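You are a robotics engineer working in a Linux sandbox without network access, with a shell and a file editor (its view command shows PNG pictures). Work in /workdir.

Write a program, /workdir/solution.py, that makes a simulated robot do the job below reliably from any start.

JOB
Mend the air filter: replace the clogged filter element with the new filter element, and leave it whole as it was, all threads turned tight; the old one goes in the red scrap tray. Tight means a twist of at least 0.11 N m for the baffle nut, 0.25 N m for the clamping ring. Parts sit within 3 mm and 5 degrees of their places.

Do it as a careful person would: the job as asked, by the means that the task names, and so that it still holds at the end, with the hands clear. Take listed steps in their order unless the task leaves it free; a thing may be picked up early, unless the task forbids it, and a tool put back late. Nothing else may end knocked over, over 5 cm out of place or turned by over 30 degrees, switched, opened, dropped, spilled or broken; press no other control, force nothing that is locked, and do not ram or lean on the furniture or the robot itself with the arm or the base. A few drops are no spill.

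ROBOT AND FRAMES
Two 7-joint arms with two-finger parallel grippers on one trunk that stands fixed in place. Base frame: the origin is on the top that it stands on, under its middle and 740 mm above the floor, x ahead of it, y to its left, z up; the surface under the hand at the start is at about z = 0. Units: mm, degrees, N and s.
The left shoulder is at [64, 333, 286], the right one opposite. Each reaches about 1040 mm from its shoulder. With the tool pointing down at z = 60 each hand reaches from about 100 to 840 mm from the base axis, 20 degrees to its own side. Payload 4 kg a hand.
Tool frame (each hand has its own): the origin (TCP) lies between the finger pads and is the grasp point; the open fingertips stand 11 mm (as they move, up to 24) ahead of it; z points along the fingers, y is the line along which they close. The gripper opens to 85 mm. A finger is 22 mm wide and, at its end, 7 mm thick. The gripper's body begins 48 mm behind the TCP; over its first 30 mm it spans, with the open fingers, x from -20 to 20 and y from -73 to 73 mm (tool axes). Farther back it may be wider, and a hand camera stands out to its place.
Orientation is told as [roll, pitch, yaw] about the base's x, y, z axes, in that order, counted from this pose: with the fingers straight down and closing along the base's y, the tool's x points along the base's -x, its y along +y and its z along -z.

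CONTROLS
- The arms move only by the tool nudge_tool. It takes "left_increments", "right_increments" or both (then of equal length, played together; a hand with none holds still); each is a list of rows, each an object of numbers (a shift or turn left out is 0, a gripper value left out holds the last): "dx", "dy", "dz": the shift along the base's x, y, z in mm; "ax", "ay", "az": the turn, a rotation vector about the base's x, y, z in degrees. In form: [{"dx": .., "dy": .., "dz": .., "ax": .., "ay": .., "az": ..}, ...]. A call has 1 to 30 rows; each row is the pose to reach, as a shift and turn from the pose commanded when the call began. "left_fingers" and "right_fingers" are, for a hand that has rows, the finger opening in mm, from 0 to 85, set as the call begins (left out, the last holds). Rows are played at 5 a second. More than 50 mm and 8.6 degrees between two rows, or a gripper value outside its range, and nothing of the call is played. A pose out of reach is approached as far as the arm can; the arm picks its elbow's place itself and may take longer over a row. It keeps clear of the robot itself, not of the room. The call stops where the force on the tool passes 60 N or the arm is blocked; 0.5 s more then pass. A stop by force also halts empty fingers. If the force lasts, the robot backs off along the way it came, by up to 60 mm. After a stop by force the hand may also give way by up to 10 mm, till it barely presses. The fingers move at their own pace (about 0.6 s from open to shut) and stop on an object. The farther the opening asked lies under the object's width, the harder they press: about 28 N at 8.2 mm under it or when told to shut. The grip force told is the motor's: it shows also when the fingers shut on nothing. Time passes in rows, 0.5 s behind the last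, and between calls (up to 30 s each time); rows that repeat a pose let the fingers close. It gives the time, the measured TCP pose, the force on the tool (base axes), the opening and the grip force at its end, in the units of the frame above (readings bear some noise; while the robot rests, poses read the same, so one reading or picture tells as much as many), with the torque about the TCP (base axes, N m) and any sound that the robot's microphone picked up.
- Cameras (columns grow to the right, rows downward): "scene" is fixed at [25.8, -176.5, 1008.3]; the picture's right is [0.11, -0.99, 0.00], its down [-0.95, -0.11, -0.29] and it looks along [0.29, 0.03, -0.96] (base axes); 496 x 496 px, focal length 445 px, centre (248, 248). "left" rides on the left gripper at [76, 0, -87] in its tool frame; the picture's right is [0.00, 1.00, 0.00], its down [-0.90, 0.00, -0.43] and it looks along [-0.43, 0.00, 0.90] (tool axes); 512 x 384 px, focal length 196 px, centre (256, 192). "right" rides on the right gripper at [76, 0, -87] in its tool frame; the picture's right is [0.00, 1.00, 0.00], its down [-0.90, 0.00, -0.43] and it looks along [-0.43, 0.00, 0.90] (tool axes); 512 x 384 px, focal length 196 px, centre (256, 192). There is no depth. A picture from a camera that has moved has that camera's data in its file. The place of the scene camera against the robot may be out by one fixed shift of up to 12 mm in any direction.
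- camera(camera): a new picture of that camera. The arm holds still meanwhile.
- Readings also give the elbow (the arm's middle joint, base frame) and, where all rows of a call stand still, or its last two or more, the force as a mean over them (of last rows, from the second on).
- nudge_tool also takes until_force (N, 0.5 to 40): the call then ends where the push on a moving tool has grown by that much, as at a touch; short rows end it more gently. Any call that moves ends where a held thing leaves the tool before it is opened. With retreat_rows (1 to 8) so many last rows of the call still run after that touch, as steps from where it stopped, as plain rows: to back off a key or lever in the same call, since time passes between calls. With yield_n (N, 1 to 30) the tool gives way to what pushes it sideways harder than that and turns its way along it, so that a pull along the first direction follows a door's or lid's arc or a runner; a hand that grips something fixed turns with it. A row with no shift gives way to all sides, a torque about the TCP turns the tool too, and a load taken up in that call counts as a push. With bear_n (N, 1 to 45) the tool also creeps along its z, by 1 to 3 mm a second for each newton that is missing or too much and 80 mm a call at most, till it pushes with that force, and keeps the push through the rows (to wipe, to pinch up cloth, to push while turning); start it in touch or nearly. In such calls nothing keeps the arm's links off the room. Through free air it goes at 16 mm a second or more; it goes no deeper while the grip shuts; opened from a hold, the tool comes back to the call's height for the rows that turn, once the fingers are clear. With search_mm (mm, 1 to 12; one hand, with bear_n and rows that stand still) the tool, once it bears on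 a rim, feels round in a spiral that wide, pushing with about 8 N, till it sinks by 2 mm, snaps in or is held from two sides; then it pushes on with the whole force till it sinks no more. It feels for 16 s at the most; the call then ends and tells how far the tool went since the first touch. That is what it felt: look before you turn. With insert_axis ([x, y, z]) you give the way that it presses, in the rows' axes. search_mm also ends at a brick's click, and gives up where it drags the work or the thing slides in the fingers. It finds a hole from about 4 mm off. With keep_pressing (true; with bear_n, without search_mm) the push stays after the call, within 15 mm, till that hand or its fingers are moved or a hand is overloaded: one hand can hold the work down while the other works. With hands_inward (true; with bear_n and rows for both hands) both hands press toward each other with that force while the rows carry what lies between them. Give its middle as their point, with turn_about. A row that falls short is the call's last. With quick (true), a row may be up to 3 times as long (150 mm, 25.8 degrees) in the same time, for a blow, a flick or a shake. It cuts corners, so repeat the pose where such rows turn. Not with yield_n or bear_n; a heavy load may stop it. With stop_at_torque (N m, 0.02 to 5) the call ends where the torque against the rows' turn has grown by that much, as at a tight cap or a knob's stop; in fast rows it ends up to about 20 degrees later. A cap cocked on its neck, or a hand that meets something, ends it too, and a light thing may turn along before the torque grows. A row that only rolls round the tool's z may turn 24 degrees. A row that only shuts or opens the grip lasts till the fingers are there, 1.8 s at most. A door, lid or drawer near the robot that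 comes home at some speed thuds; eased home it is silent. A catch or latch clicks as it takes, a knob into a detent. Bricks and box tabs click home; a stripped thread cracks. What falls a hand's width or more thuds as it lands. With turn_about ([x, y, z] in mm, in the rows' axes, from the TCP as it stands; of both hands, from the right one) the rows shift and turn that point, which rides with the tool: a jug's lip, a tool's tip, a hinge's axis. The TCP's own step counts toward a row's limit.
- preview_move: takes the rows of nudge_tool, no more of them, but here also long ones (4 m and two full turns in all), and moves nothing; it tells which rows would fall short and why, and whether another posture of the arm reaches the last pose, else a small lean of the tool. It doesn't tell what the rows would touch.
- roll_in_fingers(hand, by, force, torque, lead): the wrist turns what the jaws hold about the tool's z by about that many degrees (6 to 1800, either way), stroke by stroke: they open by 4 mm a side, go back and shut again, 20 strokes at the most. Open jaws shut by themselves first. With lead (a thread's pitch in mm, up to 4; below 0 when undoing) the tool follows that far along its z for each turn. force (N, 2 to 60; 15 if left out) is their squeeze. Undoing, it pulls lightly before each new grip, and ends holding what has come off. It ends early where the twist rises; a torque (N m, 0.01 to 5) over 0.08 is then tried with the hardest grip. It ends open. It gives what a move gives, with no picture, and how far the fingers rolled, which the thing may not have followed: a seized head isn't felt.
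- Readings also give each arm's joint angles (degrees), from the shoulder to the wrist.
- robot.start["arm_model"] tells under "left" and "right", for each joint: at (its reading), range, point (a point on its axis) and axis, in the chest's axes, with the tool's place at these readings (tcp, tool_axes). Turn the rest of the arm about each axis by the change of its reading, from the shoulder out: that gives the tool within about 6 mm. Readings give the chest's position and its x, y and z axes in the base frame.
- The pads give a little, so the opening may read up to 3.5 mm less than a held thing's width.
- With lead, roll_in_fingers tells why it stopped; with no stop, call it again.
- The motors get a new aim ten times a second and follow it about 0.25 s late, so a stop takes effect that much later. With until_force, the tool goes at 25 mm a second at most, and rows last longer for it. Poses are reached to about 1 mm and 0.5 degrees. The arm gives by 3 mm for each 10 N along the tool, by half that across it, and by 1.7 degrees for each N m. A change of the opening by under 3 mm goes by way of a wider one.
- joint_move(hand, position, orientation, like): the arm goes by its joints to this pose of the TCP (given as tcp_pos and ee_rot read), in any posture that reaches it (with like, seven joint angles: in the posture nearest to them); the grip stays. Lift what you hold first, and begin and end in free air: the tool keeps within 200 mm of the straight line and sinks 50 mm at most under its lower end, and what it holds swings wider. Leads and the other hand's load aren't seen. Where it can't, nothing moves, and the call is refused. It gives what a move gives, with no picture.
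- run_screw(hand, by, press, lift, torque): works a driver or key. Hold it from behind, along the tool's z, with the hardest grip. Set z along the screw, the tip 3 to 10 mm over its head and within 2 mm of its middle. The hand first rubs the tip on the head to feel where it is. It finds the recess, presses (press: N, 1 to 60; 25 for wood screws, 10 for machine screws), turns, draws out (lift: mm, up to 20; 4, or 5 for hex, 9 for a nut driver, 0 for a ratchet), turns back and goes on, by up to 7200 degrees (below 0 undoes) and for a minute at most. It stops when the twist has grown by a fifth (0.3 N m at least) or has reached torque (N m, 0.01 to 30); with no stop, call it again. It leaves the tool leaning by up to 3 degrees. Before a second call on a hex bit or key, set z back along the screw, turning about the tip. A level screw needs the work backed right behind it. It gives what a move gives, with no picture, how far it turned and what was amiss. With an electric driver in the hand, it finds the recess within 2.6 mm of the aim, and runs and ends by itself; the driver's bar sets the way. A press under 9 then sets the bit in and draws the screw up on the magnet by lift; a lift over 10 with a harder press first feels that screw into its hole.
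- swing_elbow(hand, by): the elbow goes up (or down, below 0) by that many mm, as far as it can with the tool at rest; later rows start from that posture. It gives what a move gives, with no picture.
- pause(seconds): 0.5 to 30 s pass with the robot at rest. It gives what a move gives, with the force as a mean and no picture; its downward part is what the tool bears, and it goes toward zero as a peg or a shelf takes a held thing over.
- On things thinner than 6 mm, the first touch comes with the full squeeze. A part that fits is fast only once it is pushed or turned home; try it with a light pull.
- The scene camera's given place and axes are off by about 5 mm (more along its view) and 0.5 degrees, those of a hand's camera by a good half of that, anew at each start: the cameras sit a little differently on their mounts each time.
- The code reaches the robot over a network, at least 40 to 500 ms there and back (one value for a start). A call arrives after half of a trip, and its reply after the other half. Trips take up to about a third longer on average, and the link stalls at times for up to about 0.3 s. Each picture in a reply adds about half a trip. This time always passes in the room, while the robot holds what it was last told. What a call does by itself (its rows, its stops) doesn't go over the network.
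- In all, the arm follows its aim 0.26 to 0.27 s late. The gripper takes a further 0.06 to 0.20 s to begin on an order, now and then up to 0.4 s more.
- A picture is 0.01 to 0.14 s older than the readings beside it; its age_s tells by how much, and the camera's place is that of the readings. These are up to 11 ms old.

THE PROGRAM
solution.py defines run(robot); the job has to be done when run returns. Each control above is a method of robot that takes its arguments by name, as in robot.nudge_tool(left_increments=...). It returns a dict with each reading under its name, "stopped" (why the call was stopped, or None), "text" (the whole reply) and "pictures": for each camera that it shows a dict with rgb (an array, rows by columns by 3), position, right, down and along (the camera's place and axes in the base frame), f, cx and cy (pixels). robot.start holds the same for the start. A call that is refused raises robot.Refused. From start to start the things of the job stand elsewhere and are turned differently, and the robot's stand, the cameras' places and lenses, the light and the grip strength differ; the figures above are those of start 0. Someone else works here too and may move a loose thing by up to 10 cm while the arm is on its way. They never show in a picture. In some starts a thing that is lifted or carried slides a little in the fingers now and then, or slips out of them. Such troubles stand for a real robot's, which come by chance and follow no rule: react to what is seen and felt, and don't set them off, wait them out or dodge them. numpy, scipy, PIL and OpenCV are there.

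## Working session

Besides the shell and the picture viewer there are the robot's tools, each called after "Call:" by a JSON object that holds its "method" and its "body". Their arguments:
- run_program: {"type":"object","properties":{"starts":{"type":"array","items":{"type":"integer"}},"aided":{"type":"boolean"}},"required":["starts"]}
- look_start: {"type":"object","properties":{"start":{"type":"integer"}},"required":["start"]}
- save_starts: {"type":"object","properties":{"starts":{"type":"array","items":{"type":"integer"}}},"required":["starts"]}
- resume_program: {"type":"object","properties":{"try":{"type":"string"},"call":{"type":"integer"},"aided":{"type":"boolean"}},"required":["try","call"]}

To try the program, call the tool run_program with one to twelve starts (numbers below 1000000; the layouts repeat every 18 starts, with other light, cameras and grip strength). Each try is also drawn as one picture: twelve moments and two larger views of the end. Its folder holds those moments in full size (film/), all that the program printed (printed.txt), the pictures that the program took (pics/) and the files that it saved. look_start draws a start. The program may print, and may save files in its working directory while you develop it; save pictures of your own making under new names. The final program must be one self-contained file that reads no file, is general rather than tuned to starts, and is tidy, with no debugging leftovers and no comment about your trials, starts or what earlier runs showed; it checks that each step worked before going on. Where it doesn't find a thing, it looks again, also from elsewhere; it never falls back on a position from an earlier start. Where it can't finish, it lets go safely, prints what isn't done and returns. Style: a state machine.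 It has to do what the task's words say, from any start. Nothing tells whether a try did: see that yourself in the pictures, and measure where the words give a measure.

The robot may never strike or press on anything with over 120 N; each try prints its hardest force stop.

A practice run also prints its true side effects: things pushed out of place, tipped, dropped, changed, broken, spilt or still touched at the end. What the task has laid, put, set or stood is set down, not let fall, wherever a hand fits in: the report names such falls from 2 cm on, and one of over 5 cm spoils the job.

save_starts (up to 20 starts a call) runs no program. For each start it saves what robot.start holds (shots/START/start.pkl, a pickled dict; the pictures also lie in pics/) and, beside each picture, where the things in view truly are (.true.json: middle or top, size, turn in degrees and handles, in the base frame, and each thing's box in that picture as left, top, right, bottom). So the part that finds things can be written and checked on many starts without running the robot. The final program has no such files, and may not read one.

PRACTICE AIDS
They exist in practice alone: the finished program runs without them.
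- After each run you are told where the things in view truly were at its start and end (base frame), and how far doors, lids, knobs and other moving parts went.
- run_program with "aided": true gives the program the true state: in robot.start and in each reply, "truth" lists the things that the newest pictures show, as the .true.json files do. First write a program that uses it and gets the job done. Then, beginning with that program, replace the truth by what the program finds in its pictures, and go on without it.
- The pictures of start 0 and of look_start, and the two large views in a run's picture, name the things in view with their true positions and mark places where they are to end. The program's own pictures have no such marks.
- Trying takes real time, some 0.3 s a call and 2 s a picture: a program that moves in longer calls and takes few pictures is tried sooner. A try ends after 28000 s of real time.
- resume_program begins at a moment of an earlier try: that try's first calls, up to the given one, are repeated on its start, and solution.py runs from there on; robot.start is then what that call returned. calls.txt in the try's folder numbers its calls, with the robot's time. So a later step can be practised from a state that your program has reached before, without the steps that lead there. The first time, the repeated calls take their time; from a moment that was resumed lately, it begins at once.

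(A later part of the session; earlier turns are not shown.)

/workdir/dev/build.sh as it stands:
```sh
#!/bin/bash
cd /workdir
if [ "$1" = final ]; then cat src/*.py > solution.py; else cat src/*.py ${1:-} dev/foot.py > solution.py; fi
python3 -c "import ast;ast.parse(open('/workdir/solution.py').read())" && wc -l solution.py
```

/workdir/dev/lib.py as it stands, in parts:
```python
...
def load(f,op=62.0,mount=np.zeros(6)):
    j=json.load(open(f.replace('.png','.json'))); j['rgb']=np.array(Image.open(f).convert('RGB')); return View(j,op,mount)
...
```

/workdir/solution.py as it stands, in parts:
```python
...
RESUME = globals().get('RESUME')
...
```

View /workdir/runs/042_start504/film.png

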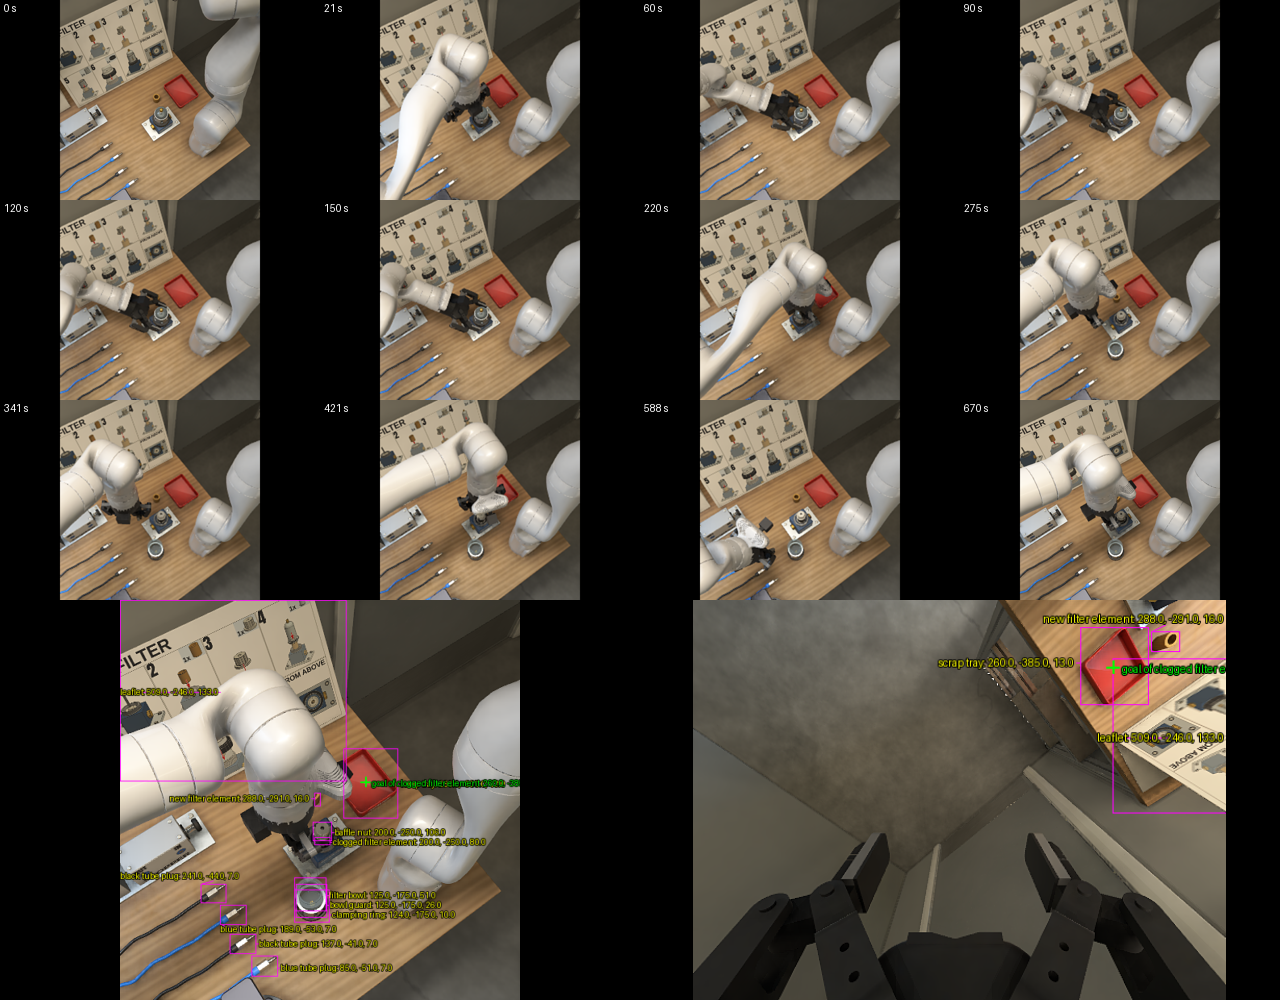

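```bash
cd /workdir; for r in runs/042_*; do echo $r $(grep -c "STATE stand_up" $r/log.txt) stand_ups, $(grep -c level_bowl $r/log.txt) level calls; done; dev/build.sh final; python3 -m pyflakes solution.py 2>&1 | head; grep -n "open(\|truth\|pickle\|note(" solution.py; grep -n "#" solution.py | cut -c1-150; cp solution.py dev/final_043.py
```

```text
runs/042_start504 0 stand_ups, 0 level calls
runs/042_start505 0 stand_ups, 0 level calls
runs/042_start511 0 stand_ups, 0 level calls
runs/042_start512 0 stand_ups, 0 level calls
runs/042_start513 0 stand_ups, 0 level calls
runs/042_start514 0 stand_ups, 0 level calls
runs/042_start515 0 stand_ups, 0 level calls
runs/042_start518 0 stand_ups, 0 level calls
1640 solution.py
python3.13: No module named pyflakes
29:# ---------------------------------------------------------------- geometry
70:# ---------------------------------------------------------------- the parts
77:    patches: tuple          # flat patches to search for, each with its material
78:    period: float = 0.0     # the turn after which it looks the same; 0 if it is round
80:    fill: float = 0.75      # how much of it shows the material
81:    badge: str = ""         # a material that its last body has to show
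82:    pad: float = 0.0        # how far from its foot the middle of the pads takes it
83:    width: float = 0.0      # what the fingers read on it there
84:    spare: float = 3.0      # and how much more they may read
85:    lean: float = 0.0       # of its axis from upright, toward its own x
166:    seat: float         # height of its foot when it is on the filter
167:    opening: float      # how far the fingers open to pass over it
168:    lift: float         # how far it has to rise from its seat to be off the filter
171:    spin: float = 0.0   # how far the hand has turned it about the vertical, all told
181:# ---------------------------------------------------------------- pictures
311:# ---------------------------------------------------------------- finding things
432:# ---------------------------------------------------------------- moving a hand
434:ARM_GIVE = 0.3      # mm for each N along the tool
581:# ---------------------------------------------------------------- room to move
695:# ---------------------------------------------------------------- looking, carrying and setting down
700:VIEWPOINTS = ((0.0, 0.0), (55.0, 0.0), (110.0, 0.0), (110.0, 24.0), (165.0, 24.0))    # how far back, and the lean
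737:    # -- what is where
763:    # -- choosing poses and ways
919:    # -- looking
1012:    # -- taking and leaving
1168:# ---------------------------------------------------------------- the job
1175:TWIST_AIM, TWIST_LEAST = 1.8, 1.25      # times the twist that counts as tight
1180:# Where the survey looks from: toward the shoulder and to its right from the filter, the height, and the turn.
1267:    # -- survey
1327:    # -- either thread
1341:    # -- the clamping ring, which the hand takes from the side
1423:    # -- the baffle nut, which the hand takes from above
1502:    # -- the parts that are only lifted and set down
1566:    # -- when a step has gone wrong
```

```bash
cd /workdir; ls dev; ls runs/041_start504 | head -30; grep -l "STATE stand_up" runs/04[01]_*/log.txt runs/039_*/log.txt; grep -n "RESUME" dev/* -l 2>/dev/null
```

```text
base.py
build.sh
e1.py
e10.py
e11.py
e12.py
e2.py
e3.py
e4.py
e5.py
e6.py
e7.py
e8.py
e9.py
ed.py
final_043.py
foot.py
kin.py
lg
lib.py
mont.py
pm.py
resume.sh
src_025
src_030
src_039
src_040
src_041
stop_old.py
stop_up.py
vis.py
x1.py
x2.py
x3.py
x4.py
x5.py
x6.py
x7.py
x8.py
x9.py
calls.txt
film
film.png
log.txt
pics
printed.txt
solution.py
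state_0_survey.pkl
state_106_recover.pkl
state_109_retrieve.pkl
state_112_stand_up.pkl
state_129_recover.pkl
state_132_retrieve.pkl
state_166_recover.pkl
state_168_retrieve.pkl
state_204_recover.pkl
state_206_retrieve.pkl
state_241_recover.pkl
state_243_retrieve.pkl
state_24_undo_ring.pkl
state_278_recover.pkl
state_280_retrieve.pkl
state_314_finish.pkl
state_314_recover.pkl
state_93_remove_stack.pkl
runs/041_start504/log.txt
runs/041_start507/log.txt
runs/041_start509/log.txt
dev/foot.py
dev/resume.shgrep: runs/039_*/log.txt: No such file or directory
```

```bash
cd /workdir; cat dev/resume.sh; dev/resume.sh 041_start504 112 2>&1 | tail -3
```

```text
#!/bin/bash
# resume.sh runs/NNN/state_N_name.pkl [override.py]
cd /workdir
b=$(basename $1 .pkl); n=$(echo $b | cut -d_ -f2); name=$(echo $b | cut -d_ -f3-)
( echo; echo "RESUME = ('$(base64 -w0 $1)', '$name', $n)"; [ -n "$2" ] && cat $2 ) > /tmp/resume_part.py
dev/build.sh /tmp/resume_part.py; echo "try $(basename $(dirname $1)) call $n"
cat: 112: No such file or directory
1723 solution.py
try . call start504
```

```bash
cd /workdir; dev/resume.sh runs/041_start504/state_112_stand_up.pkl; grep -n "^ *11[0-4]\b" runs/041_start504/calls.txt | cut -c1-150
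```

```text
1723 solution.py
try 041_start504 call 112
110:110 232.6 s preview_move
111:111 235.9 s nudge_tool
112:112 236.2 s camera
113:113 238.0 s preview_move
114:114 240.2 s nudge_tool
```

Call:
{"method": "resume_program", "body": {"try": "041_start504", "call": 112, "aided": true}}

```text
start 504: the program ran to its end; ended at 1017 s after 371 calls; force stops 0; side effects: none; picture: runs/043_start504/film.png
truly, at the start (base frame, mm): new filter element middle [288.0, -291.0, 16.0], turned 36.0 degrees; filter bowl middle [200.0, -250.0, 111.0], turned -90.0 degrees; bowl guard middle [200.0, -250.0, 97.0], turned -90.0 degrees; baffle nut middle [200.0, -250.0, 106.0], turned -90.0 degrees; clamping ring middle [200.0, -250.0, 68.0], turned -90.0 degrees; red scrap tray top [260.0, -385.0, 4.0], turned -90.0 degrees; piping chart middle [544.0, 200.0, 133.0], turned -90.0 degrees; leaflet middle [509.0, -246.0, 133.0], turned -93.0 degrees; scrap tray middle [260.0, -385.0, 13.0], turned -90.0 degrees; black tube plug middle [241.0, -44.0, 7.0], turned -90.0 degrees
truly, at the end (base frame, mm): filter bowl middle [200.0, -251.0, 111.0], turned -23.0 degrees; bowl guard middle [200.0, -251.0, 97.0], turned -23.0 degrees; baffle nut middle [200.0, -250.0, 106.0], turned 59.0 degrees; clamping ring middle [200.0, -250.0, 68.0], turned -13.0 degrees; clogged filter element middle [262.0, -385.0, 20.0], turned 17.0 degrees; red scrap tray top [260.0, -385.0, 4.0], turned -90.0 degrees; blue tube plug middle [189.0, -53.0, 7.0], turned -90.0 degrees; black tube plug middle [241.0, -44.0, 7.0], turned -90.0 degrees; black tube plug middle [137.0, -41.0, 7.0], turned -90.0 degrees; blue tube plug middle [85.0, -51.0, 7.0], turned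 -90.0 degrees; scrap tray middle [260.0, -385.0, 13.0], turned -90.0 degrees; leaflet middle [509.0, -246.0, 133.0], turned -93.0 degrees
start_nut: the baffle nut slipped out of the fingers
recover: stopped in row 2 (left hand): the held thing left the tool; the commanded pose is now the measured one
Turned with 0.22 N m; 0.11 N m is tight.
Turned with 0.47 N m; 0.25 N m is tight.
The filter is mended.
```

```bash
cd /workdir; grep -c level_bowl runs/043_start504/log.txt; grep "##" runs/043_start504/log.txt | cut -c1-140 | head -40; dev/build.sh final; cmp solution.py dev/final_043.py && echo same; grep -c "RESUME\|FORCED\|truth\|log.txt" solution.py; tail -5 solution.py; ls runs | tail -3
```

```text
2
## STATE stand_up after call 112
## take bowl  lean 103.0 [172.8,-139.3,0.0] 134 score 0.64 cost 0 of 16
## STATE retrieve after call 134
## sight bowl  True lean 90.0 [32.1,-188.5,0.0] 7 0.58
## STATE untwist after call 137
## STATE stand_up after call 139
## take bowl  lean 90.0 [31.2,-189.3,0.0] 8 score 0.63 cost 0 of 22
## STATE retrieve after call 163
## sight bowl  True lean 0.0 [56.2,-175.4,0.0] 0 0.86
## STATE untwist after call 166
## STATE remove_nut after call 170
## STATE scrap_old after call 235
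## take clogg lean 0.0 [200.1,-249.3,64.0] 0 score 0.0 cost 9 of 32
## STATE fit_new after call 260
## take new e lean 0.0 [288.4,-290.1,0.0] 0 score 0.93 cost 0 of 36
## STATE start_nut after call 281
## take baffl lean 0.0 [321.4,-198.9,0.0] 0 score 0.92 cost 0 of 4
## start_nut: the baffle nut slipped out of the fingers
## STATE recover after call 294
## recover: stopped in row 2 (left hand): the held thing left the tool; the commanded pose is now the measured one
## STATE recover after call 295
## STATE retrieve after call 298
## sight baffl True lean 0.0 [320.0,-202.6,0.0] 0 0.92
## STATE start_nut after call 301
## take baffl lean 0.0 [320.0,-202.6,0.0] 0 score 0.9 cost 0 of 4
## STATE tighten_nut after call 322
## Turned with 0.22 N m; 0.11 N m is tight.
## STATE fit_stack after call 390
## take bowl  lean 0.0 [55.6,-174.4,0.0] 0 score 0.81 cost 0 of 68
## STATE tighten_ring after call 415
## Turned with 0.47 N m; 0.25 N m is tight.
## STATE finish after call 483
## The filter is mended.
1640 solution.py
same
0
        raise Trouble(f"there is no room to stand the {part.name} up")


def run(robot):
    Job(robot).run()
042_start515
042_start518
043_start504
```

Call:
{"method": "run_program", "body": {"starts": [540,541,542,543,544,545,546,547,548,549,550,551], "aided": false}}

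```text
start 540: the program ran to its end; ended at 958 s after 434 calls; force stops 0; side effects: none; picture: runs/044_start540/film.png
truly, at the start (base frame, mm): new filter element middle [288.0, -291.0, 16.0], turned 36.0 degrees; filter bowl middle [200.0, -250.0, 111.0], turned -90.0 degrees; bowl guard middle [200.0, -250.0, 97.0], turned -90.0 degrees; baffle nut middle [200.0, -250.0, 106.0], turned -90.0 degrees; clamping ring middle [200.0, -250.0, 68.0], turned -90.0 degrees; red scrap tray top [260.0, -385.0, 4.0], turned -90.0 degrees; leaflet middle [509.0, -246.0, 133.0], turned -93.0 degrees; piping chart middle [544.0, 200.0, 133.0], turned -90.0 degrees; black tube plug middle [241.0, -44.0, 7.0], turned -90.0 degrees; scrap tray middle [260.0, -385.0, 13.0], turned -90.0 degrees; blue tube plug middle [189.0, -53.0, 7.0], turned -90.0 degrees; black tube plug middle [137.0, -41.0, 7.0], turned -90.0 degrees
truly, at the end (base frame, mm): filter bowl middle [201.0, -250.0, 111.0], turned -91.0 degrees; bowl guard middle [200.0, -250.0, 97.0], turned -91.0 degrees; baffle nut middle [200.0, -250.0, 106.0], turned -141.0 degrees; clamping ring middle [200.0, -250.0, 68.0], turned -3.0 degrees; clogged filter element middle [261.0, -387.0, 20.0], turned 17.0 degrees; red scrap tray top [260.0, -385.0, 4.0], turned -90.0 degrees; blue tube plug middle [189.0, -53.0, 7.0], turned -90.0 degrees; black tube plug middle [137.0, -41.0, 7.0], turned -90.0 degrees; blue tube plug middle [85.0, -51.0, 7.0], turned -90.0 degrees; scrap tray middle [260.0, -385.0, 13.0], turned -90.0 degrees; leaflet middle [509.0, -246.0, 133.0], turned -93.0 degrees
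remove_stack: the ring still holds the bowl
Turned with 0.21 N m; 0.11 N m is tight.
Turned with 0.49 N m; 0.25 N m is tight.
The filter is mended.

start 541: the program ran to its end; ended at 936 s after 402 calls; force stops 0; side effects: none; picture: runs/044_start541/film.png
truly, at the start (base frame, mm): new filter element middle [299.0, -264.0, 16.0], turned 162.0 degrees; filter bowl middle [200.0, -250.0, 111.0], turned -90.0 degrees; bowl guard middle [200.0, -250.0, 97.0], turned -90.0 degrees; baffle nut middle [200.0, -250.0, 106.0], turned -90.0 degrees; clamping ring middle [200.0, -250.0, 68.0], turned -90.0 degrees; red scrap tray top [260.0, -385.0, 4.0], turned -90.0 degrees; scrap tray middle [260.0, -385.0, 13.0], turned -90.0 degrees; leaflet middle [518.0, -241.0, 133.0], turned -90.0 degrees
truly, at the end (base frame, mm): filter bowl middle [200.0, -250.0, 111.0], turned -90.0 degrees; bowl guard middle [200.0, -250.0, 97.0], turned -92.0 degrees; baffle nut middle [200.0, -250.0, 106.0], turned -17.0 degrees; clamping ring middle [200.0, -250.0, 68.0], turned -73.0 degrees; clogged filter element middle [261.0, -386.0, 20.0], turned 32.0 degrees; red scrap tray top [260.0, -385.0, 4.0], turned -90.0 degrees; blue tube plug middle [189.0, -53.0, 7.0], turned -90.0 degrees; black tube plug middle [241.0, -44.0, 7.0], turned -90.0 degrees; black tube plug middle [137.0, -41.0, 7.0], turned -90.0 degrees; blue tube plug middle [85.0, -51.0, 7.0], turned -90.0 degrees; scrap tray middle [260.0, -385.0, 13.0], turned -90.0 degrees; leaflet middle [518.0, -241.0, 133.0], turned -90.0 degrees
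Turned with 0.21 N m; 0.11 N m is tight.
Turned with 0.55 N m; 0.25 N m is tight.
The filter is mended.

start 542: the program ran to its end; ended at 889 s after 400 calls; force stops 0; side effects: none; picture: runs/044_start542/film.png
truly, at the start (base frame, mm): new filter element middle [116.0, -214.0, 16.0], turned 102.0 degrees; filter bowl middle [200.0, -250.0, 111.0], turned -90.0 degrees; bowl guard middle [200.0, -250.0, 97.0], turned -90.0 degrees; baffle nut middle [200.0, -250.0, 106.0], turned -90.0 degrees; clamping ring middle [200.0, -250.0, 68.0], turned -90.0 degrees; red scrap tray top [260.0, -385.0, 4.0], turned -90.0 degrees; leaflet middle [530.0, -256.0, 133.0], turned -91.0 degrees; scrap tray middle [260.0, -385.0, 13.0], turned -90.0 degrees
truly, at the end (base frame, mm): filter bowl middle [199.0, -250.0, 111.0], turned -91.0 degrees; bowl guard middle [200.0, -251.0, 97.0], turned -90.0 degrees; baffle nut middle [200.0, -250.0, 106.0], turned 0.0 degrees; clamping ring middle [200.0, -250.0, 68.0], turned -80.0 degrees; clogged filter element middle [260.0, -385.0, 20.0], turned 17.0 degrees; red scrap tray top [260.0, -385.0, 4.0], turned -90.0 degrees; blue tube plug middle [189.0, -53.0, 7.0], turned -90.0 degrees; black tube plug middle [241.0, -44.0, 7.0], turned -90.0 degrees; black tube plug middle [137.0, -41.0, 7.0], turned -90.0 degrees; blue tube plug middle [85.0, -51.0, 7.0], turned -90.0 degrees; scrap tray middle [260.0, -385.0, 13.0], turned -90.0 degrees; leaflet middle [530.0, -256.0, 133.0], turned -91.0 degrees
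Turned with 0.21 N m; 0.11 N m is tight.
tighten_ring: it found no way there; nothing moved
Turned with 0.45 N m; 0.25 N m is tight.
The filter is mended.

start 543: the program ran to its end; ended at 793 s after 390 calls; force stops 0; side effects: none; picture: runs/044_start543/film.png
truly, at the start (base frame, mm): new filter element middle [172.0, -130.0, 16.0], turned -137.0 degrees; filter bowl middle [200.0, -250.0, 111.0], turned -90.0 degrees; bowl guard middle [200.0, -250.0, 97.0], turned -90.0 degrees; baffle nut middle [200.0, -250.0, 106.0], turned -90.0 degrees; clamping ring middle [200.0, -250.0, 68.0], turned -90.0 degrees; red scrap tray top [260.0, -385.0, 4.0], turned -90.0 degrees; leaflet middle [516.0, -252.0, 133.0], turned -91.0 degrees; scrap tray middle [260.0, -385.0, 13.0], turned -90.0 degrees
truly, at the end (base frame, mm): filter bowl middle [200.0, -251.0, 111.0], turned -91.0 degrees; bowl guard middle [200.0, -250.0, 97.0], turned -91.0 degrees; baffle nut middle [200.0, -250.0, 106.0], turned 79.0 degrees; clamping ring middle [200.0, -250.0, 68.0], turned -78.0 degrees; clogged filter element middle [260.0, -387.0, 20.0], turned 17.0 degrees; red scrap tray top [260.0, -385.0, 4.0], turned -90.0 degrees; blue tube plug middle [189.0, -53.0, 7.0], turned -90.0 degrees; black tube plug middle [241.0, -44.0, 7.0], turned -90.0 degrees; black tube plug middle [137.0, -41.0, 7.0], turned -90.0 degrees; blue tube plug middle [85.0, -51.0, 7.0], turned -90.0 degrees; scrap tray middle [260.0, -385.0, 13.0], turned -90.0 degrees; leaflet middle [516.0, -252.0, 133.0], turned -91.0 degrees
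Turned with 0.21 N m; 0.11 N m is tight.
Turned with 0.51 N m; 0.25 N m is tight.
The filter is mended.

start 544: the program ran to its end; ended at 818 s after 393 calls; force stops 0; side effects: none; picture: runs/044_start544/film.png
truly, at the start (base frame, mm): new filter element middle [267.0, -163.0, 16.0], turned 8.0 degrees; filter bowl middle [200.0, -250.0, 111.0], turned -90.0 degrees; bowl guard middle [200.0, -250.0, 97.0], turned -90.0 degrees; baffle nut middle [200.0, -250.0, 106.0], turned -90.0 degrees; clamping ring middle [200.0, -250.0, 68.0], turned -90.0 degrees; red scrap tray top [260.0, -385.0, 4.0], turned -90.0 degrees; piping chart middle [544.0, 200.0, 133.0], turned -90.0 degrees; leaflet middle [533.0, -253.0, 133.0], turned -91.0 degrees; scrap tray middle [260.0, -385.0, 13.0], turned -90.0 degrees
truly, at the end (base frame, mm): filter bowl middle [201.0, -250.0, 111.0], turned -90.0 degrees; bowl guard middle [201.0, -250.0, 97.0], turned -90.0 degrees; baffle nut middle [200.0, -250.0, 106.0], turned 72.0 degrees; clamping ring middle [200.0, -250.0, 68.0], turned -51.0 degrees; clogged filter element middle [261.0, -388.0, 20.0], turned 17.0 degrees; red scrap tray top [260.0, -385.0, 4.0], turned -90.0 degrees; blue tube plug middle [189.0, -53.0, 7.0], turned -90.0 degrees; black tube plug middle [137.0, -41.0, 7.0], turned -90.0 degrees; blue tube plug middle [85.0, -51.0, 7.0], turned -90.0 degrees; scrap tray middle [260.0, -385.0, 13.0], turned -90.0 degrees; leaflet middle [533.0, -253.0, 133.0], turned -91.0 degrees
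Turned with 0.20 N m; 0.11 N m is tight.
Turned with 0.50 N m; 0.25 N m is tight.
The filter is mended.

start 545: the program ran to its end; ended at 920 s after 407 calls; force stops 0; side effects: none; picture: runs/044_start545/film.png
truly, at the start (base frame, mm): new filter element middle [346.0, -195.0, 16.0], turned -116.0 degrees; filter bowl middle [200.0, -250.0, 111.0], turned -90.0 degrees; bowl guard middle [200.0, -250.0, 97.0], turned -90.0 degrees; baffle nut middle [200.0, -250.0, 106.0], turned -90.0 degrees; clamping ring middle [200.0, -250.0, 68.0], turned -90.0 degrees; red scrap tray top [260.0, -385.0, 4.0], turned -90.0 degrees; piping chart middle [544.0, 200.0, 133.0], turned -90.0 degrees; leaflet middle [537.0, -258.0, 133.0], turned -90.0 degrees; scrap tray middle [260.0, -385.0, 13.0], turned -90.0 degrees
truly, at the end (base frame, mm): filter bowl middle [200.0, -249.0, 111.0], turned -90.0 degrees; bowl guard middle [200.0, -249.0, 97.0], turned -90.0 degrees; baffle nut middle [200.0, -250.0, 106.0], turned 95.0 degrees; clamping ring middle [200.0, -250.0, 68.0], turned -82.0 degrees; clogged filter element middle [260.0, -386.0, 20.0], turned 18.0 degrees; red scrap tray top [260.0, -385.0, 4.0], turned -90.0 degrees; blue tube plug middle [189.0, -53.0, 7.0], turned -90.0 degrees; black tube plug middle [241.0, -44.0, 7.0], turned -90.0 degrees; black tube plug middle [137.0, -41.0, 7.0], turned -90.0 degrees; blue tube plug middle [85.0, -51.0, 7.0], turned -90.0 degrees; scrap tray middle [260.0, -385.0, 13.0], turned -90.0 degrees; leaflet middle [537.0, -258.0, 133.0], turned -90.0 degrees
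Turned with 0.20 N m; 0.11 N m is tight.
Turned with 0.58 N m; 0.25 N m is tight.
The filter is mended.

start 546: the program ran to its end; ended at 948 s after 420 calls; force stops 0; side effects: none; picture: runs/044_start546/film.png
truly, at the start (base frame, mm): new filter element middle [95.0, -235.0, 16.0], turned -46.0 degrees; filter bowl middle [200.0, -250.0, 111.0], turned -90.0 degrees; bowl guard middle [200.0, -250.0, 97.0], turned -90.0 degrees; baffle nut middle [200.0, -250.0, 106.0], turned -90.0 degrees; clamping ring middle [200.0, -250.0, 68.0], turned -90.0 degrees; red scrap tray top [260.0, -385.0, 4.0], turned -90.0 degrees; leaflet middle [530.0, -258.0, 133.0], turned -89.0 degrees; piping chart middle [544.0, 200.0, 133.0], turned -90.0 degrees; scrap tray middle [260.0, -385.0, 13.0], turned -90.0 degrees; black tube plug middle [241.0, -44.0, 7.0], turned -90.0 degrees
truly, at the end (base frame, mm): filter bowl middle [199.0, -250.0, 111.0], turned -90.0 degrees; bowl guard middle [200.0, -250.0, 97.0], turned -90.0 degrees; baffle nut middle [200.0, -250.0, 106.0], turned -25.0 degrees; clamping ring middle [200.0, -250.0, 68.0], turned -74.0 degrees; clogged filter element middle [260.0, -388.0, 20.0], turned 17.0 degrees; red scrap tray top [260.0, -385.0, 4.0], turned -90.0 degrees; blue tube plug middle [189.0, -53.0, 7.0], turned -90.0 degrees; black tube plug middle [241.0, -44.0, 7.0], turned -90.0 degrees; black tube plug middle [137.0, -41.0, 7.0], turned -90.0 degrees; blue tube plug middle [85.0, -51.0, 7.0], turned -90.0 degrees; scrap tray middle [260.0, -385.0, 13.0], turned -90.0 degrees; leaflet middle [530.0, -258.0, 133.0], turned -89.0 degrees
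Turned with 0.20 N m; 0.11 N m is tight.
Turned with 0.53 N m; 0.25 N m is tight.
The filter is mended.

start 547: the program ran to its end; ended at 864 s after 414 calls; force stops 0; side effects: none; picture: runs/044_start547/film.png
truly, at the start (base frame, mm): new filter element middle [300.0, -283.0, 16.0], turned 77.0 degrees; filter bowl middle [200.0, -300.0, 111.0], turned -90.0 degrees; bowl guard middle [200.0, -300.0, 97.0], turned -90.0 degrees; baffle nut middle [200.0, -300.0, 106.0], turned -90.0 degrees; clamping ring middle [200.0, -300.0, 68.0], turned -90.0 degrees; clogged filter element middle [200.0, -300.0, 80.0], turned -90.0 degrees; red scrap tray top [260.0, -435.0, 4.0], turned -90.0 degrees; leaflet middle [527.0, -299.0, 133.0], turned -89.0 degrees; piping chart middle [544.0, 150.0, 133.0], turned -90.0 degrees; scrap tray middle [260.0, -435.0, 13.0], turned -90.0 degrees; black tube plug middle [241.0, -94.0, 7.0], turned -90.0 degrees
truly, at the end (base frame, mm): filter bowl middle [200.0, -300.0, 111.0], turned -90.0 degrees; bowl guard middle [201.0, -300.0, 97.0], turned -90.0 degrees; baffle nut middle [200.0, -300.0, 106.0], turned 151.0 degrees; clamping ring middle [200.0, -300.0, 68.0], turned -64.0 degrees; clogged filter element middle [260.0, -435.0, 20.0], turned -57.0 degrees; red scrap tray top [260.0, -435.0, 4.0], turned -90.0 degrees; blue tube plug middle [189.0, -103.0, 7.0], turned -90.0 degrees; black tube plug middle [241.0, -94.0, 7.0], turned -90.0 degrees; black tube plug middle [137.0, -91.0, 7.0], turned -90.0 degrees; blue tube plug middle [85.0, -101.0, 7.0], turned -90.0 degrees; scrap tray middle [260.0, -435.0, 13.0], turned -90.0 degrees; leaflet middle [527.0, -299.0, 133.0],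 turned -89.0 degrees
Turned with 0.22 N m; 0.11 N m is tight.
Turned with 0.62 N m; 0.25 N m is tight.
The filter is mended.

start 548: the program ran to its end; ended at 806 s after 399 calls; force stops 0; side effects: none; picture: runs/044_start548/film.png
truly, at the start (base frame, mm): new filter element middle [239.0, -307.0, 16.0], turned 140.0 degrees; filter bowl middle [200.0, -200.0, 111.0], turned -90.0 degrees; bowl guard middle [200.0, -200.0, 97.0], turned -90.0 degrees; baffle nut middle [200.0, -200.0, 106.0], turned -90.0 degrees; clamping ring middle [200.0, -200.0, 68.0], turned -90.0 degrees; clogged filter element middle [200.0, -200.0, 80.0], turned -90.0 degrees; red scrap tray top [309.0, -193.0, 4.0], turned -27.0 degrees; leaflet middle [515.0, -194.0, 133.0], turned -91.0 degrees; piping chart middle [544.0, 250.0, 133.0], turned -90.0 degrees; black tube plug middle [241.0, 6.0, 7.0], turned -90.0 degrees
truly, at the end (base frame, mm): filter bowl middle [200.0, -201.0, 111.0], turned -90.0 degrees; bowl guard middle [200.0, -200.0, 97.0], turned -92.0 degrees; baffle nut middle [200.0, -200.0, 106.0], turned 10.0 degrees; clamping ring middle [200.0, -200.0, 68.0], turned -68.0 degrees; clogged filter element middle [309.0, -193.0, 20.0], turned -170.0 degrees; red scrap tray top [309.0, -193.0, 4.0], turned -27.0 degrees; scrap tray middle [309.0, -193.0, 13.0], turned -27.0 degrees; blue tube plug middle [189.0, -3.0, 7.0], turned -90.0 degrees; black tube plug middle [241.0, 6.0, 7.0], turned -90.0 degrees; black tube plug middle [137.0, 9.0, 7.0], turned -90.0 degrees; blue tube plug middle [85.0, -1.0, 7.0], turned -90.0 degrees; leaflet middle [515.0, -194.0, 133.0], turned -91.0 degrees
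Turned with 0.21 N m; 0.11 N m is tight.
Turned with 0.47 N m; 0.25 N m is tight.
The filter is mended.

start 549: the program ran to its end; ended at 1035 s after 444 calls; force stops 0; side effects: none; picture: runs/044_start549/film.png
truly, at the start (base frame, mm): new filter element middle [344.0, -152.0, 16.0], turned 50.0 degrees; filter bowl middle [200.0, -250.0, 111.0], turned -90.0 degrees; bowl guard middle [200.0, -250.0, 97.0], turned -90.0 degrees; baffle nut middle [200.0, -250.0, 106.0], turned -90.0 degrees; clamping ring middle [200.0, -250.0, 68.0], turned -90.0 degrees; clogged filter element middle [200.0, -250.0, 80.0], turned -90.0 degrees; red scrap tray top [260.0, -385.0, 4.0], turned -90.0 degrees; leaflet middle [527.0, -253.0, 133.0], turned -90.0 degrees; scrap tray middle [260.0, -385.0, 13.0], turned -90.0 degrees
truly, at the end (base frame, mm): filter bowl middle [199.0, -250.0, 111.0], turned -91.0 degrees; bowl guard middle [200.0, -251.0, 97.0], turned -91.0 degrees; baffle nut middle [200.0, -250.0, 106.0], turned -159.0 degrees; clamping ring middle [200.0, -250.0, 68.0], turned -59.0 degrees; clogged filter element middle [261.0, -387.0, 20.0], turned 17.0 degrees; red scrap tray top [260.0, -385.0, 4.0], turned -90.0 degrees; blue tube plug middle [189.0, -53.0, 7.0], turned -90.0 degrees; black tube plug middle [241.0, -44.0, 7.0], turned -90.0 degrees; black tube plug middle [137.0, -41.0, 7.0], turned -90.0 degrees; blue tube plug middle [85.0, -51.0, 7.0], turned -90.0 degrees; scrap tray middle [260.0, -385.0, 13.0], turned -90.0 degrees; leaflet middle [530.0, -254.0, 133.0], turned -90.0 degrees
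fit_new: stopped in row 11 (left hand): the held thing left the tool; the commanded pose is now the measured one
start_nut: the hand cannot get at the baffle nut
Turned with 0.21 N m; 0.11 N m is tight.
Turned with 0.57 N m; 0.25 N m is tight.
The filter is mended.

start 550: the program ran to its end; ended at 929 s after 477 calls; force stops 0; side effects: none; picture: runs/044_start550/film.png
truly, at the start (base frame, mm): new filter element middle [74.0, -202.0, 16.0], turned -51.0 degrees; filter bowl middle [200.0, -200.0, 111.0], turned -90.0 degrees; bowl guard middle [200.0, -200.0, 97.0], turned -90.0 degrees; baffle nut middle [200.0, -200.0, 106.0], turned -90.0 degrees; clamping ring middle [200.0, -200.0, 68.0], turned -90.0 degrees; clogged filter element middle [200.0, -200.0, 80.0], turned -90.0 degrees; red scrap tray top [260.0, -335.0, 4.0], turned -90.0 degrees; leaflet middle [529.0, -195.0, 133.0], turned -90.0 degrees; scrap tray middle [260.0, -335.0, 13.0], turned -90.0 degrees; black tube plug middle [241.0, 6.0, 7.0], turned -90.0 degrees; blue tube plug middle [189.0, -3.0, 7.0], turned -90.0 degrees
truly, at the end (base frame, mm): filter bowl middle [200.0, -199.0, 111.0], turned -90.0 degrees; bowl guard middle [199.0, -200.0, 97.0], turned -92.0 degrees; baffle nut middle [200.0, -200.0, 106.0], turned -98.0 degrees; clamping ring middle [200.0, -200.0, 68.0], turned -3.0 degrees; clogged filter element middle [260.0, -337.0, 20.0], turned 32.0 degrees; red scrap tray top [260.0, -335.0, 4.0], turned -90.0 degrees; blue tube plug middle [189.0, -3.0, 7.0], turned -90.0 degrees; black tube plug middle [137.0, 9.0, 7.0], turned -90.0 degrees; black tube plug middle [241.0, 6.0, 7.0], turned -90.0 degrees; blue tube plug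 middle [85.0, -1.0, 7.0], turned -90.0 degrees; scrap tray middle [260.0, -335.0, 13.0], turned -90.0 degrees; leaflet middle [529.0, -195.0, 133.0], turned -90.0 degrees
remove_stack: the ring still holds the bowl
remove_nut: stopped in row 10 (left hand): the held thing left the tool; the commanded pose is now the measured one
stand_up: the baffle nut slipped out of the fingers
recover: stopped in row 1 (left hand): the held thing left the tool; the commanded pose is now the measured one
Turned with 0.21 N m; 0.11 N m is tight.
Turned with 0.50 N m; 0.25 N m is tight.
The filter is mended.

start 551: the program ran to its end; ended at 907 s after 408 calls; force stops 0; side effects: none; picture: runs/044_start551/film.png
truly, at the start (base frame, mm): new filter element middle [244.0, -170.0, 16.0], turned 180.0 degrees; filter bowl middle [200.0, -300.0, 111.0], turned -90.0 degrees; bowl guard middle [200.0, -300.0, 97.0], turned -90.0 degrees; baffle nut middle [200.0, -300.0, 106.0], turned -90.0 degrees; clamping ring middle [200.0, -300.0, 68.0], turned -90.0 degrees; red scrap tray top [260.0, -435.0, 4.0], turned -90.0 degrees; piping chart middle [544.0, 150.0, 133.0], turned -90.0 degrees; leaflet middle [514.0, -307.0, 133.0], turned -90.0 degrees; black tube plug middle [241.0, -94.0, 7.0], turned -90.0 degrees
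truly, at the end (base frame, mm): filter bowl middle [200.0, -300.0, 111.0], turned -90.0 degrees; bowl guard middle [200.0, -300.0, 97.0], turned -89.0 degrees; baffle nut middle [200.0, -300.0, 106.0], turned 81.0 degrees; clamping ring middle [200.0, -300.0, 68.0], turned -86.0 degrees; clogged filter element middle [260.0, -434.0, 20.0], turned -58.0 degrees; red scrap tray top [260.0, -435.0, 4.0], turned -90.0 degrees; blue tube plug middle [189.0, -103.0, 7.0], turned -90.0 degrees; black tube plug middle [241.0, -94.0, 7.0], turned -90.0 degrees; scrap tray middle [260.0, -435.0, 13.0], turned -90.0 degrees; leaflet middle [514.0, -307.0, 133.0], turned -90.0 degrees
Turned with 0.20 N m; 0.11 N m is tight.
Turned with 0.47 N m; 0.25 N m is tight.
The filter is mended.
```

```bash
cd /workdir; cmp solution.py dev/final_043.py && cmp solution.py runs/044_start549/solution.py && echo "solution.py is the one that was run"; ls runs/044_start549/film; head -3 runs/044_start549/calls.txt; ls runs/044_start549/pics | grep png | tr '\n' ' '
```

```text
solution.py is the one that was run
00_0s.png
01_33s.png
02_76s.png
03_125s.png
04_178s.png
05_258s.png
06_324s.png
07_449s.png
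08_618s.png
09_765s.png
10_898s.png
11_1035s.png
1 2.6 s nudge_tool
2 5.7 s joint_move
3 6.1 s camera
000_left.png 000_right.png 000_scene.png 004_scene.png 007_left.png 011_left.png 014_left.png 018_left.png 021_left.png 025_left.png 029_left.png 136_left.png 211_left.png 215_left.png 228_left.png 237_left.png 241_left.png 245_left.png 259_left.png 262_left.png 266_left.png 279_left.png 282_left.png 285_left.png 296_left.png 301_left.png 316_left.png 319_left.png 323_left.png 407_left.png 411_left.png 426_left.png 
```

View /workdir/runs/044_start549/film.png

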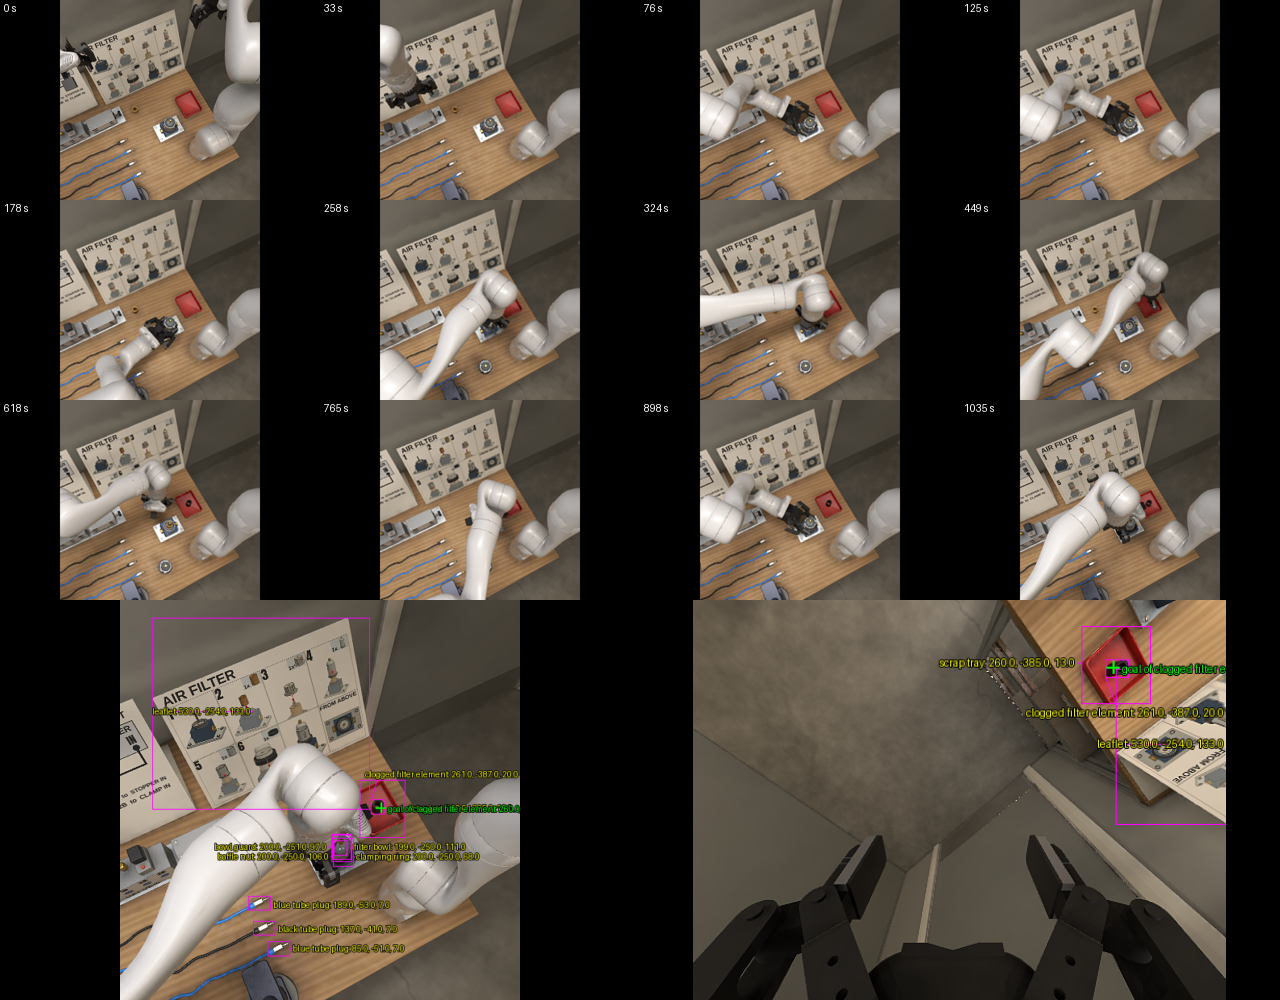

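View /workdir/runs/044_start550/film.png

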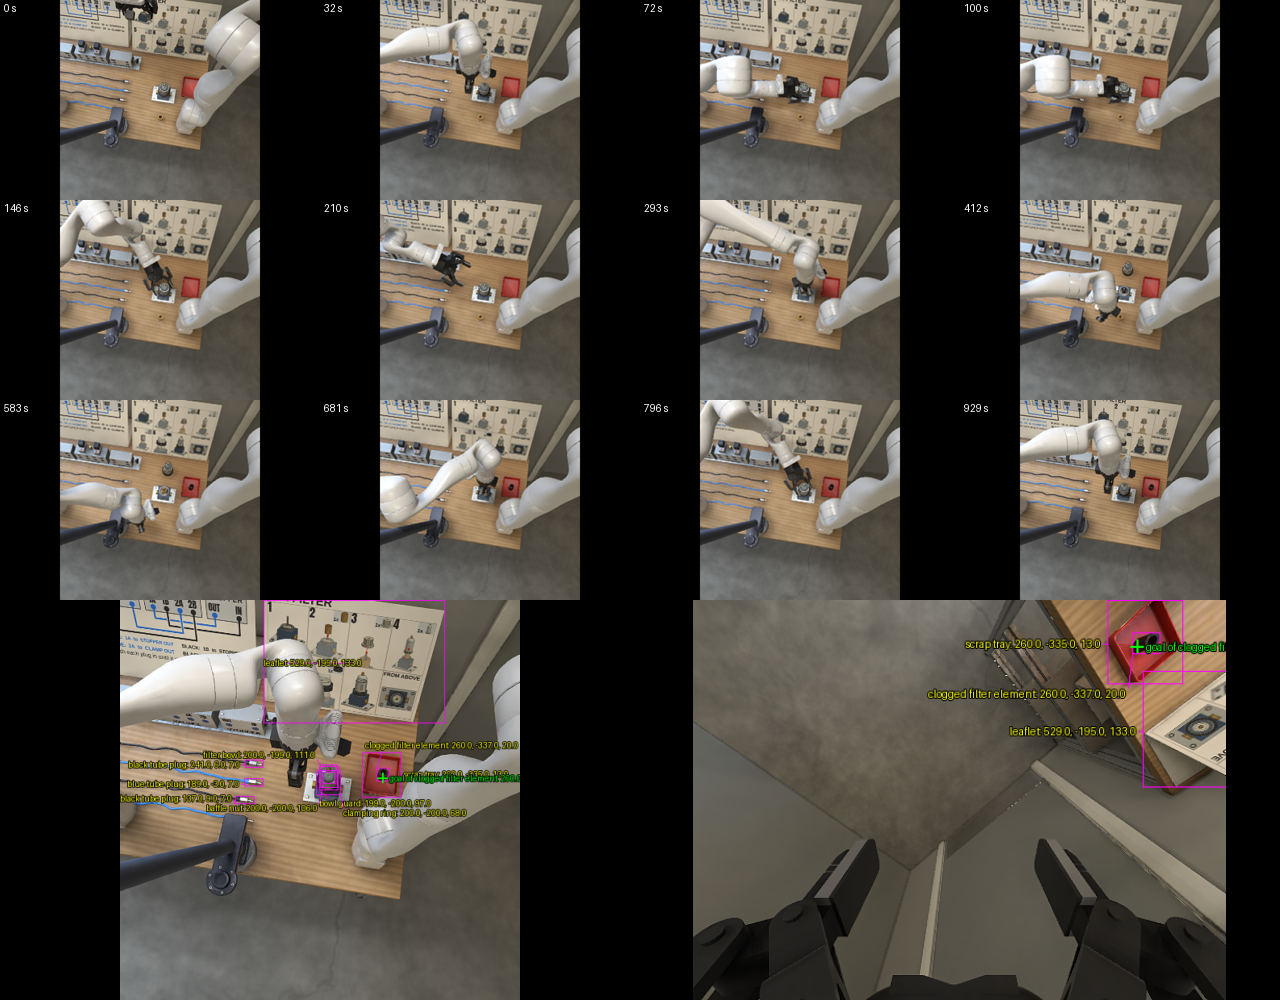

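```bash
cd /workdir; cat > dev/seen_new.py <<'EOF'
import sys,glob,json,os,numpy as np
from PIL import Image, ImageDraw
runs=sorted(sum((glob.glob(f'/workdir/runs/{b}_start*') for b in sys.argv[1:]),[]))
W=Image.new('RGB',(6*220,220*((len(runs)+5)//6)))
for i,r in enumerate(runs):
    s=int(r.split('start')[-1]); y={7:-300,11:-300,14:-300,8:-200,10:-200,16:-350}.get(s%18,-250)
    p=np.array([200.,y,80.]); best=None
    for f in sorted(glob.glob(r+'/pics/*_left.png')):
        j=json.load(open(f[:-4]+'.json')); c=np.array(j['position']); d=p-c
        loc=np.array([d@j['right'],d@j['down'],d@j['along']])
        dist=np.linalg.norm(d)
        if int(os.path.basename(f)[:3])>150 and abs(loc[0])<12 and dist<160 and c[2]<235 and best is None:
            best=(f,j['cx']+j['f']*loc[0]/loc[2],j['cy']+j['f']*loc[1]/loc[2])
    if best:
        f,u,v=best; m=Image.open(f).crop((int(u)-70,int(v)-70,int(u)+70,int(v)+70)).resize((220,220),Image.LANCZOS)
        ImageDraw.Draw(m).text((4,4),f'{s} {os.path.basename(f)[:3]}',fill=(255,255,0)); W.paste(m,(220*(i%6),220*(i//6)))
W.save('/tmp/new_seen.png')
EOF
python3 dev/seen_new.py 044 && echo ok
```

```text
ok
```

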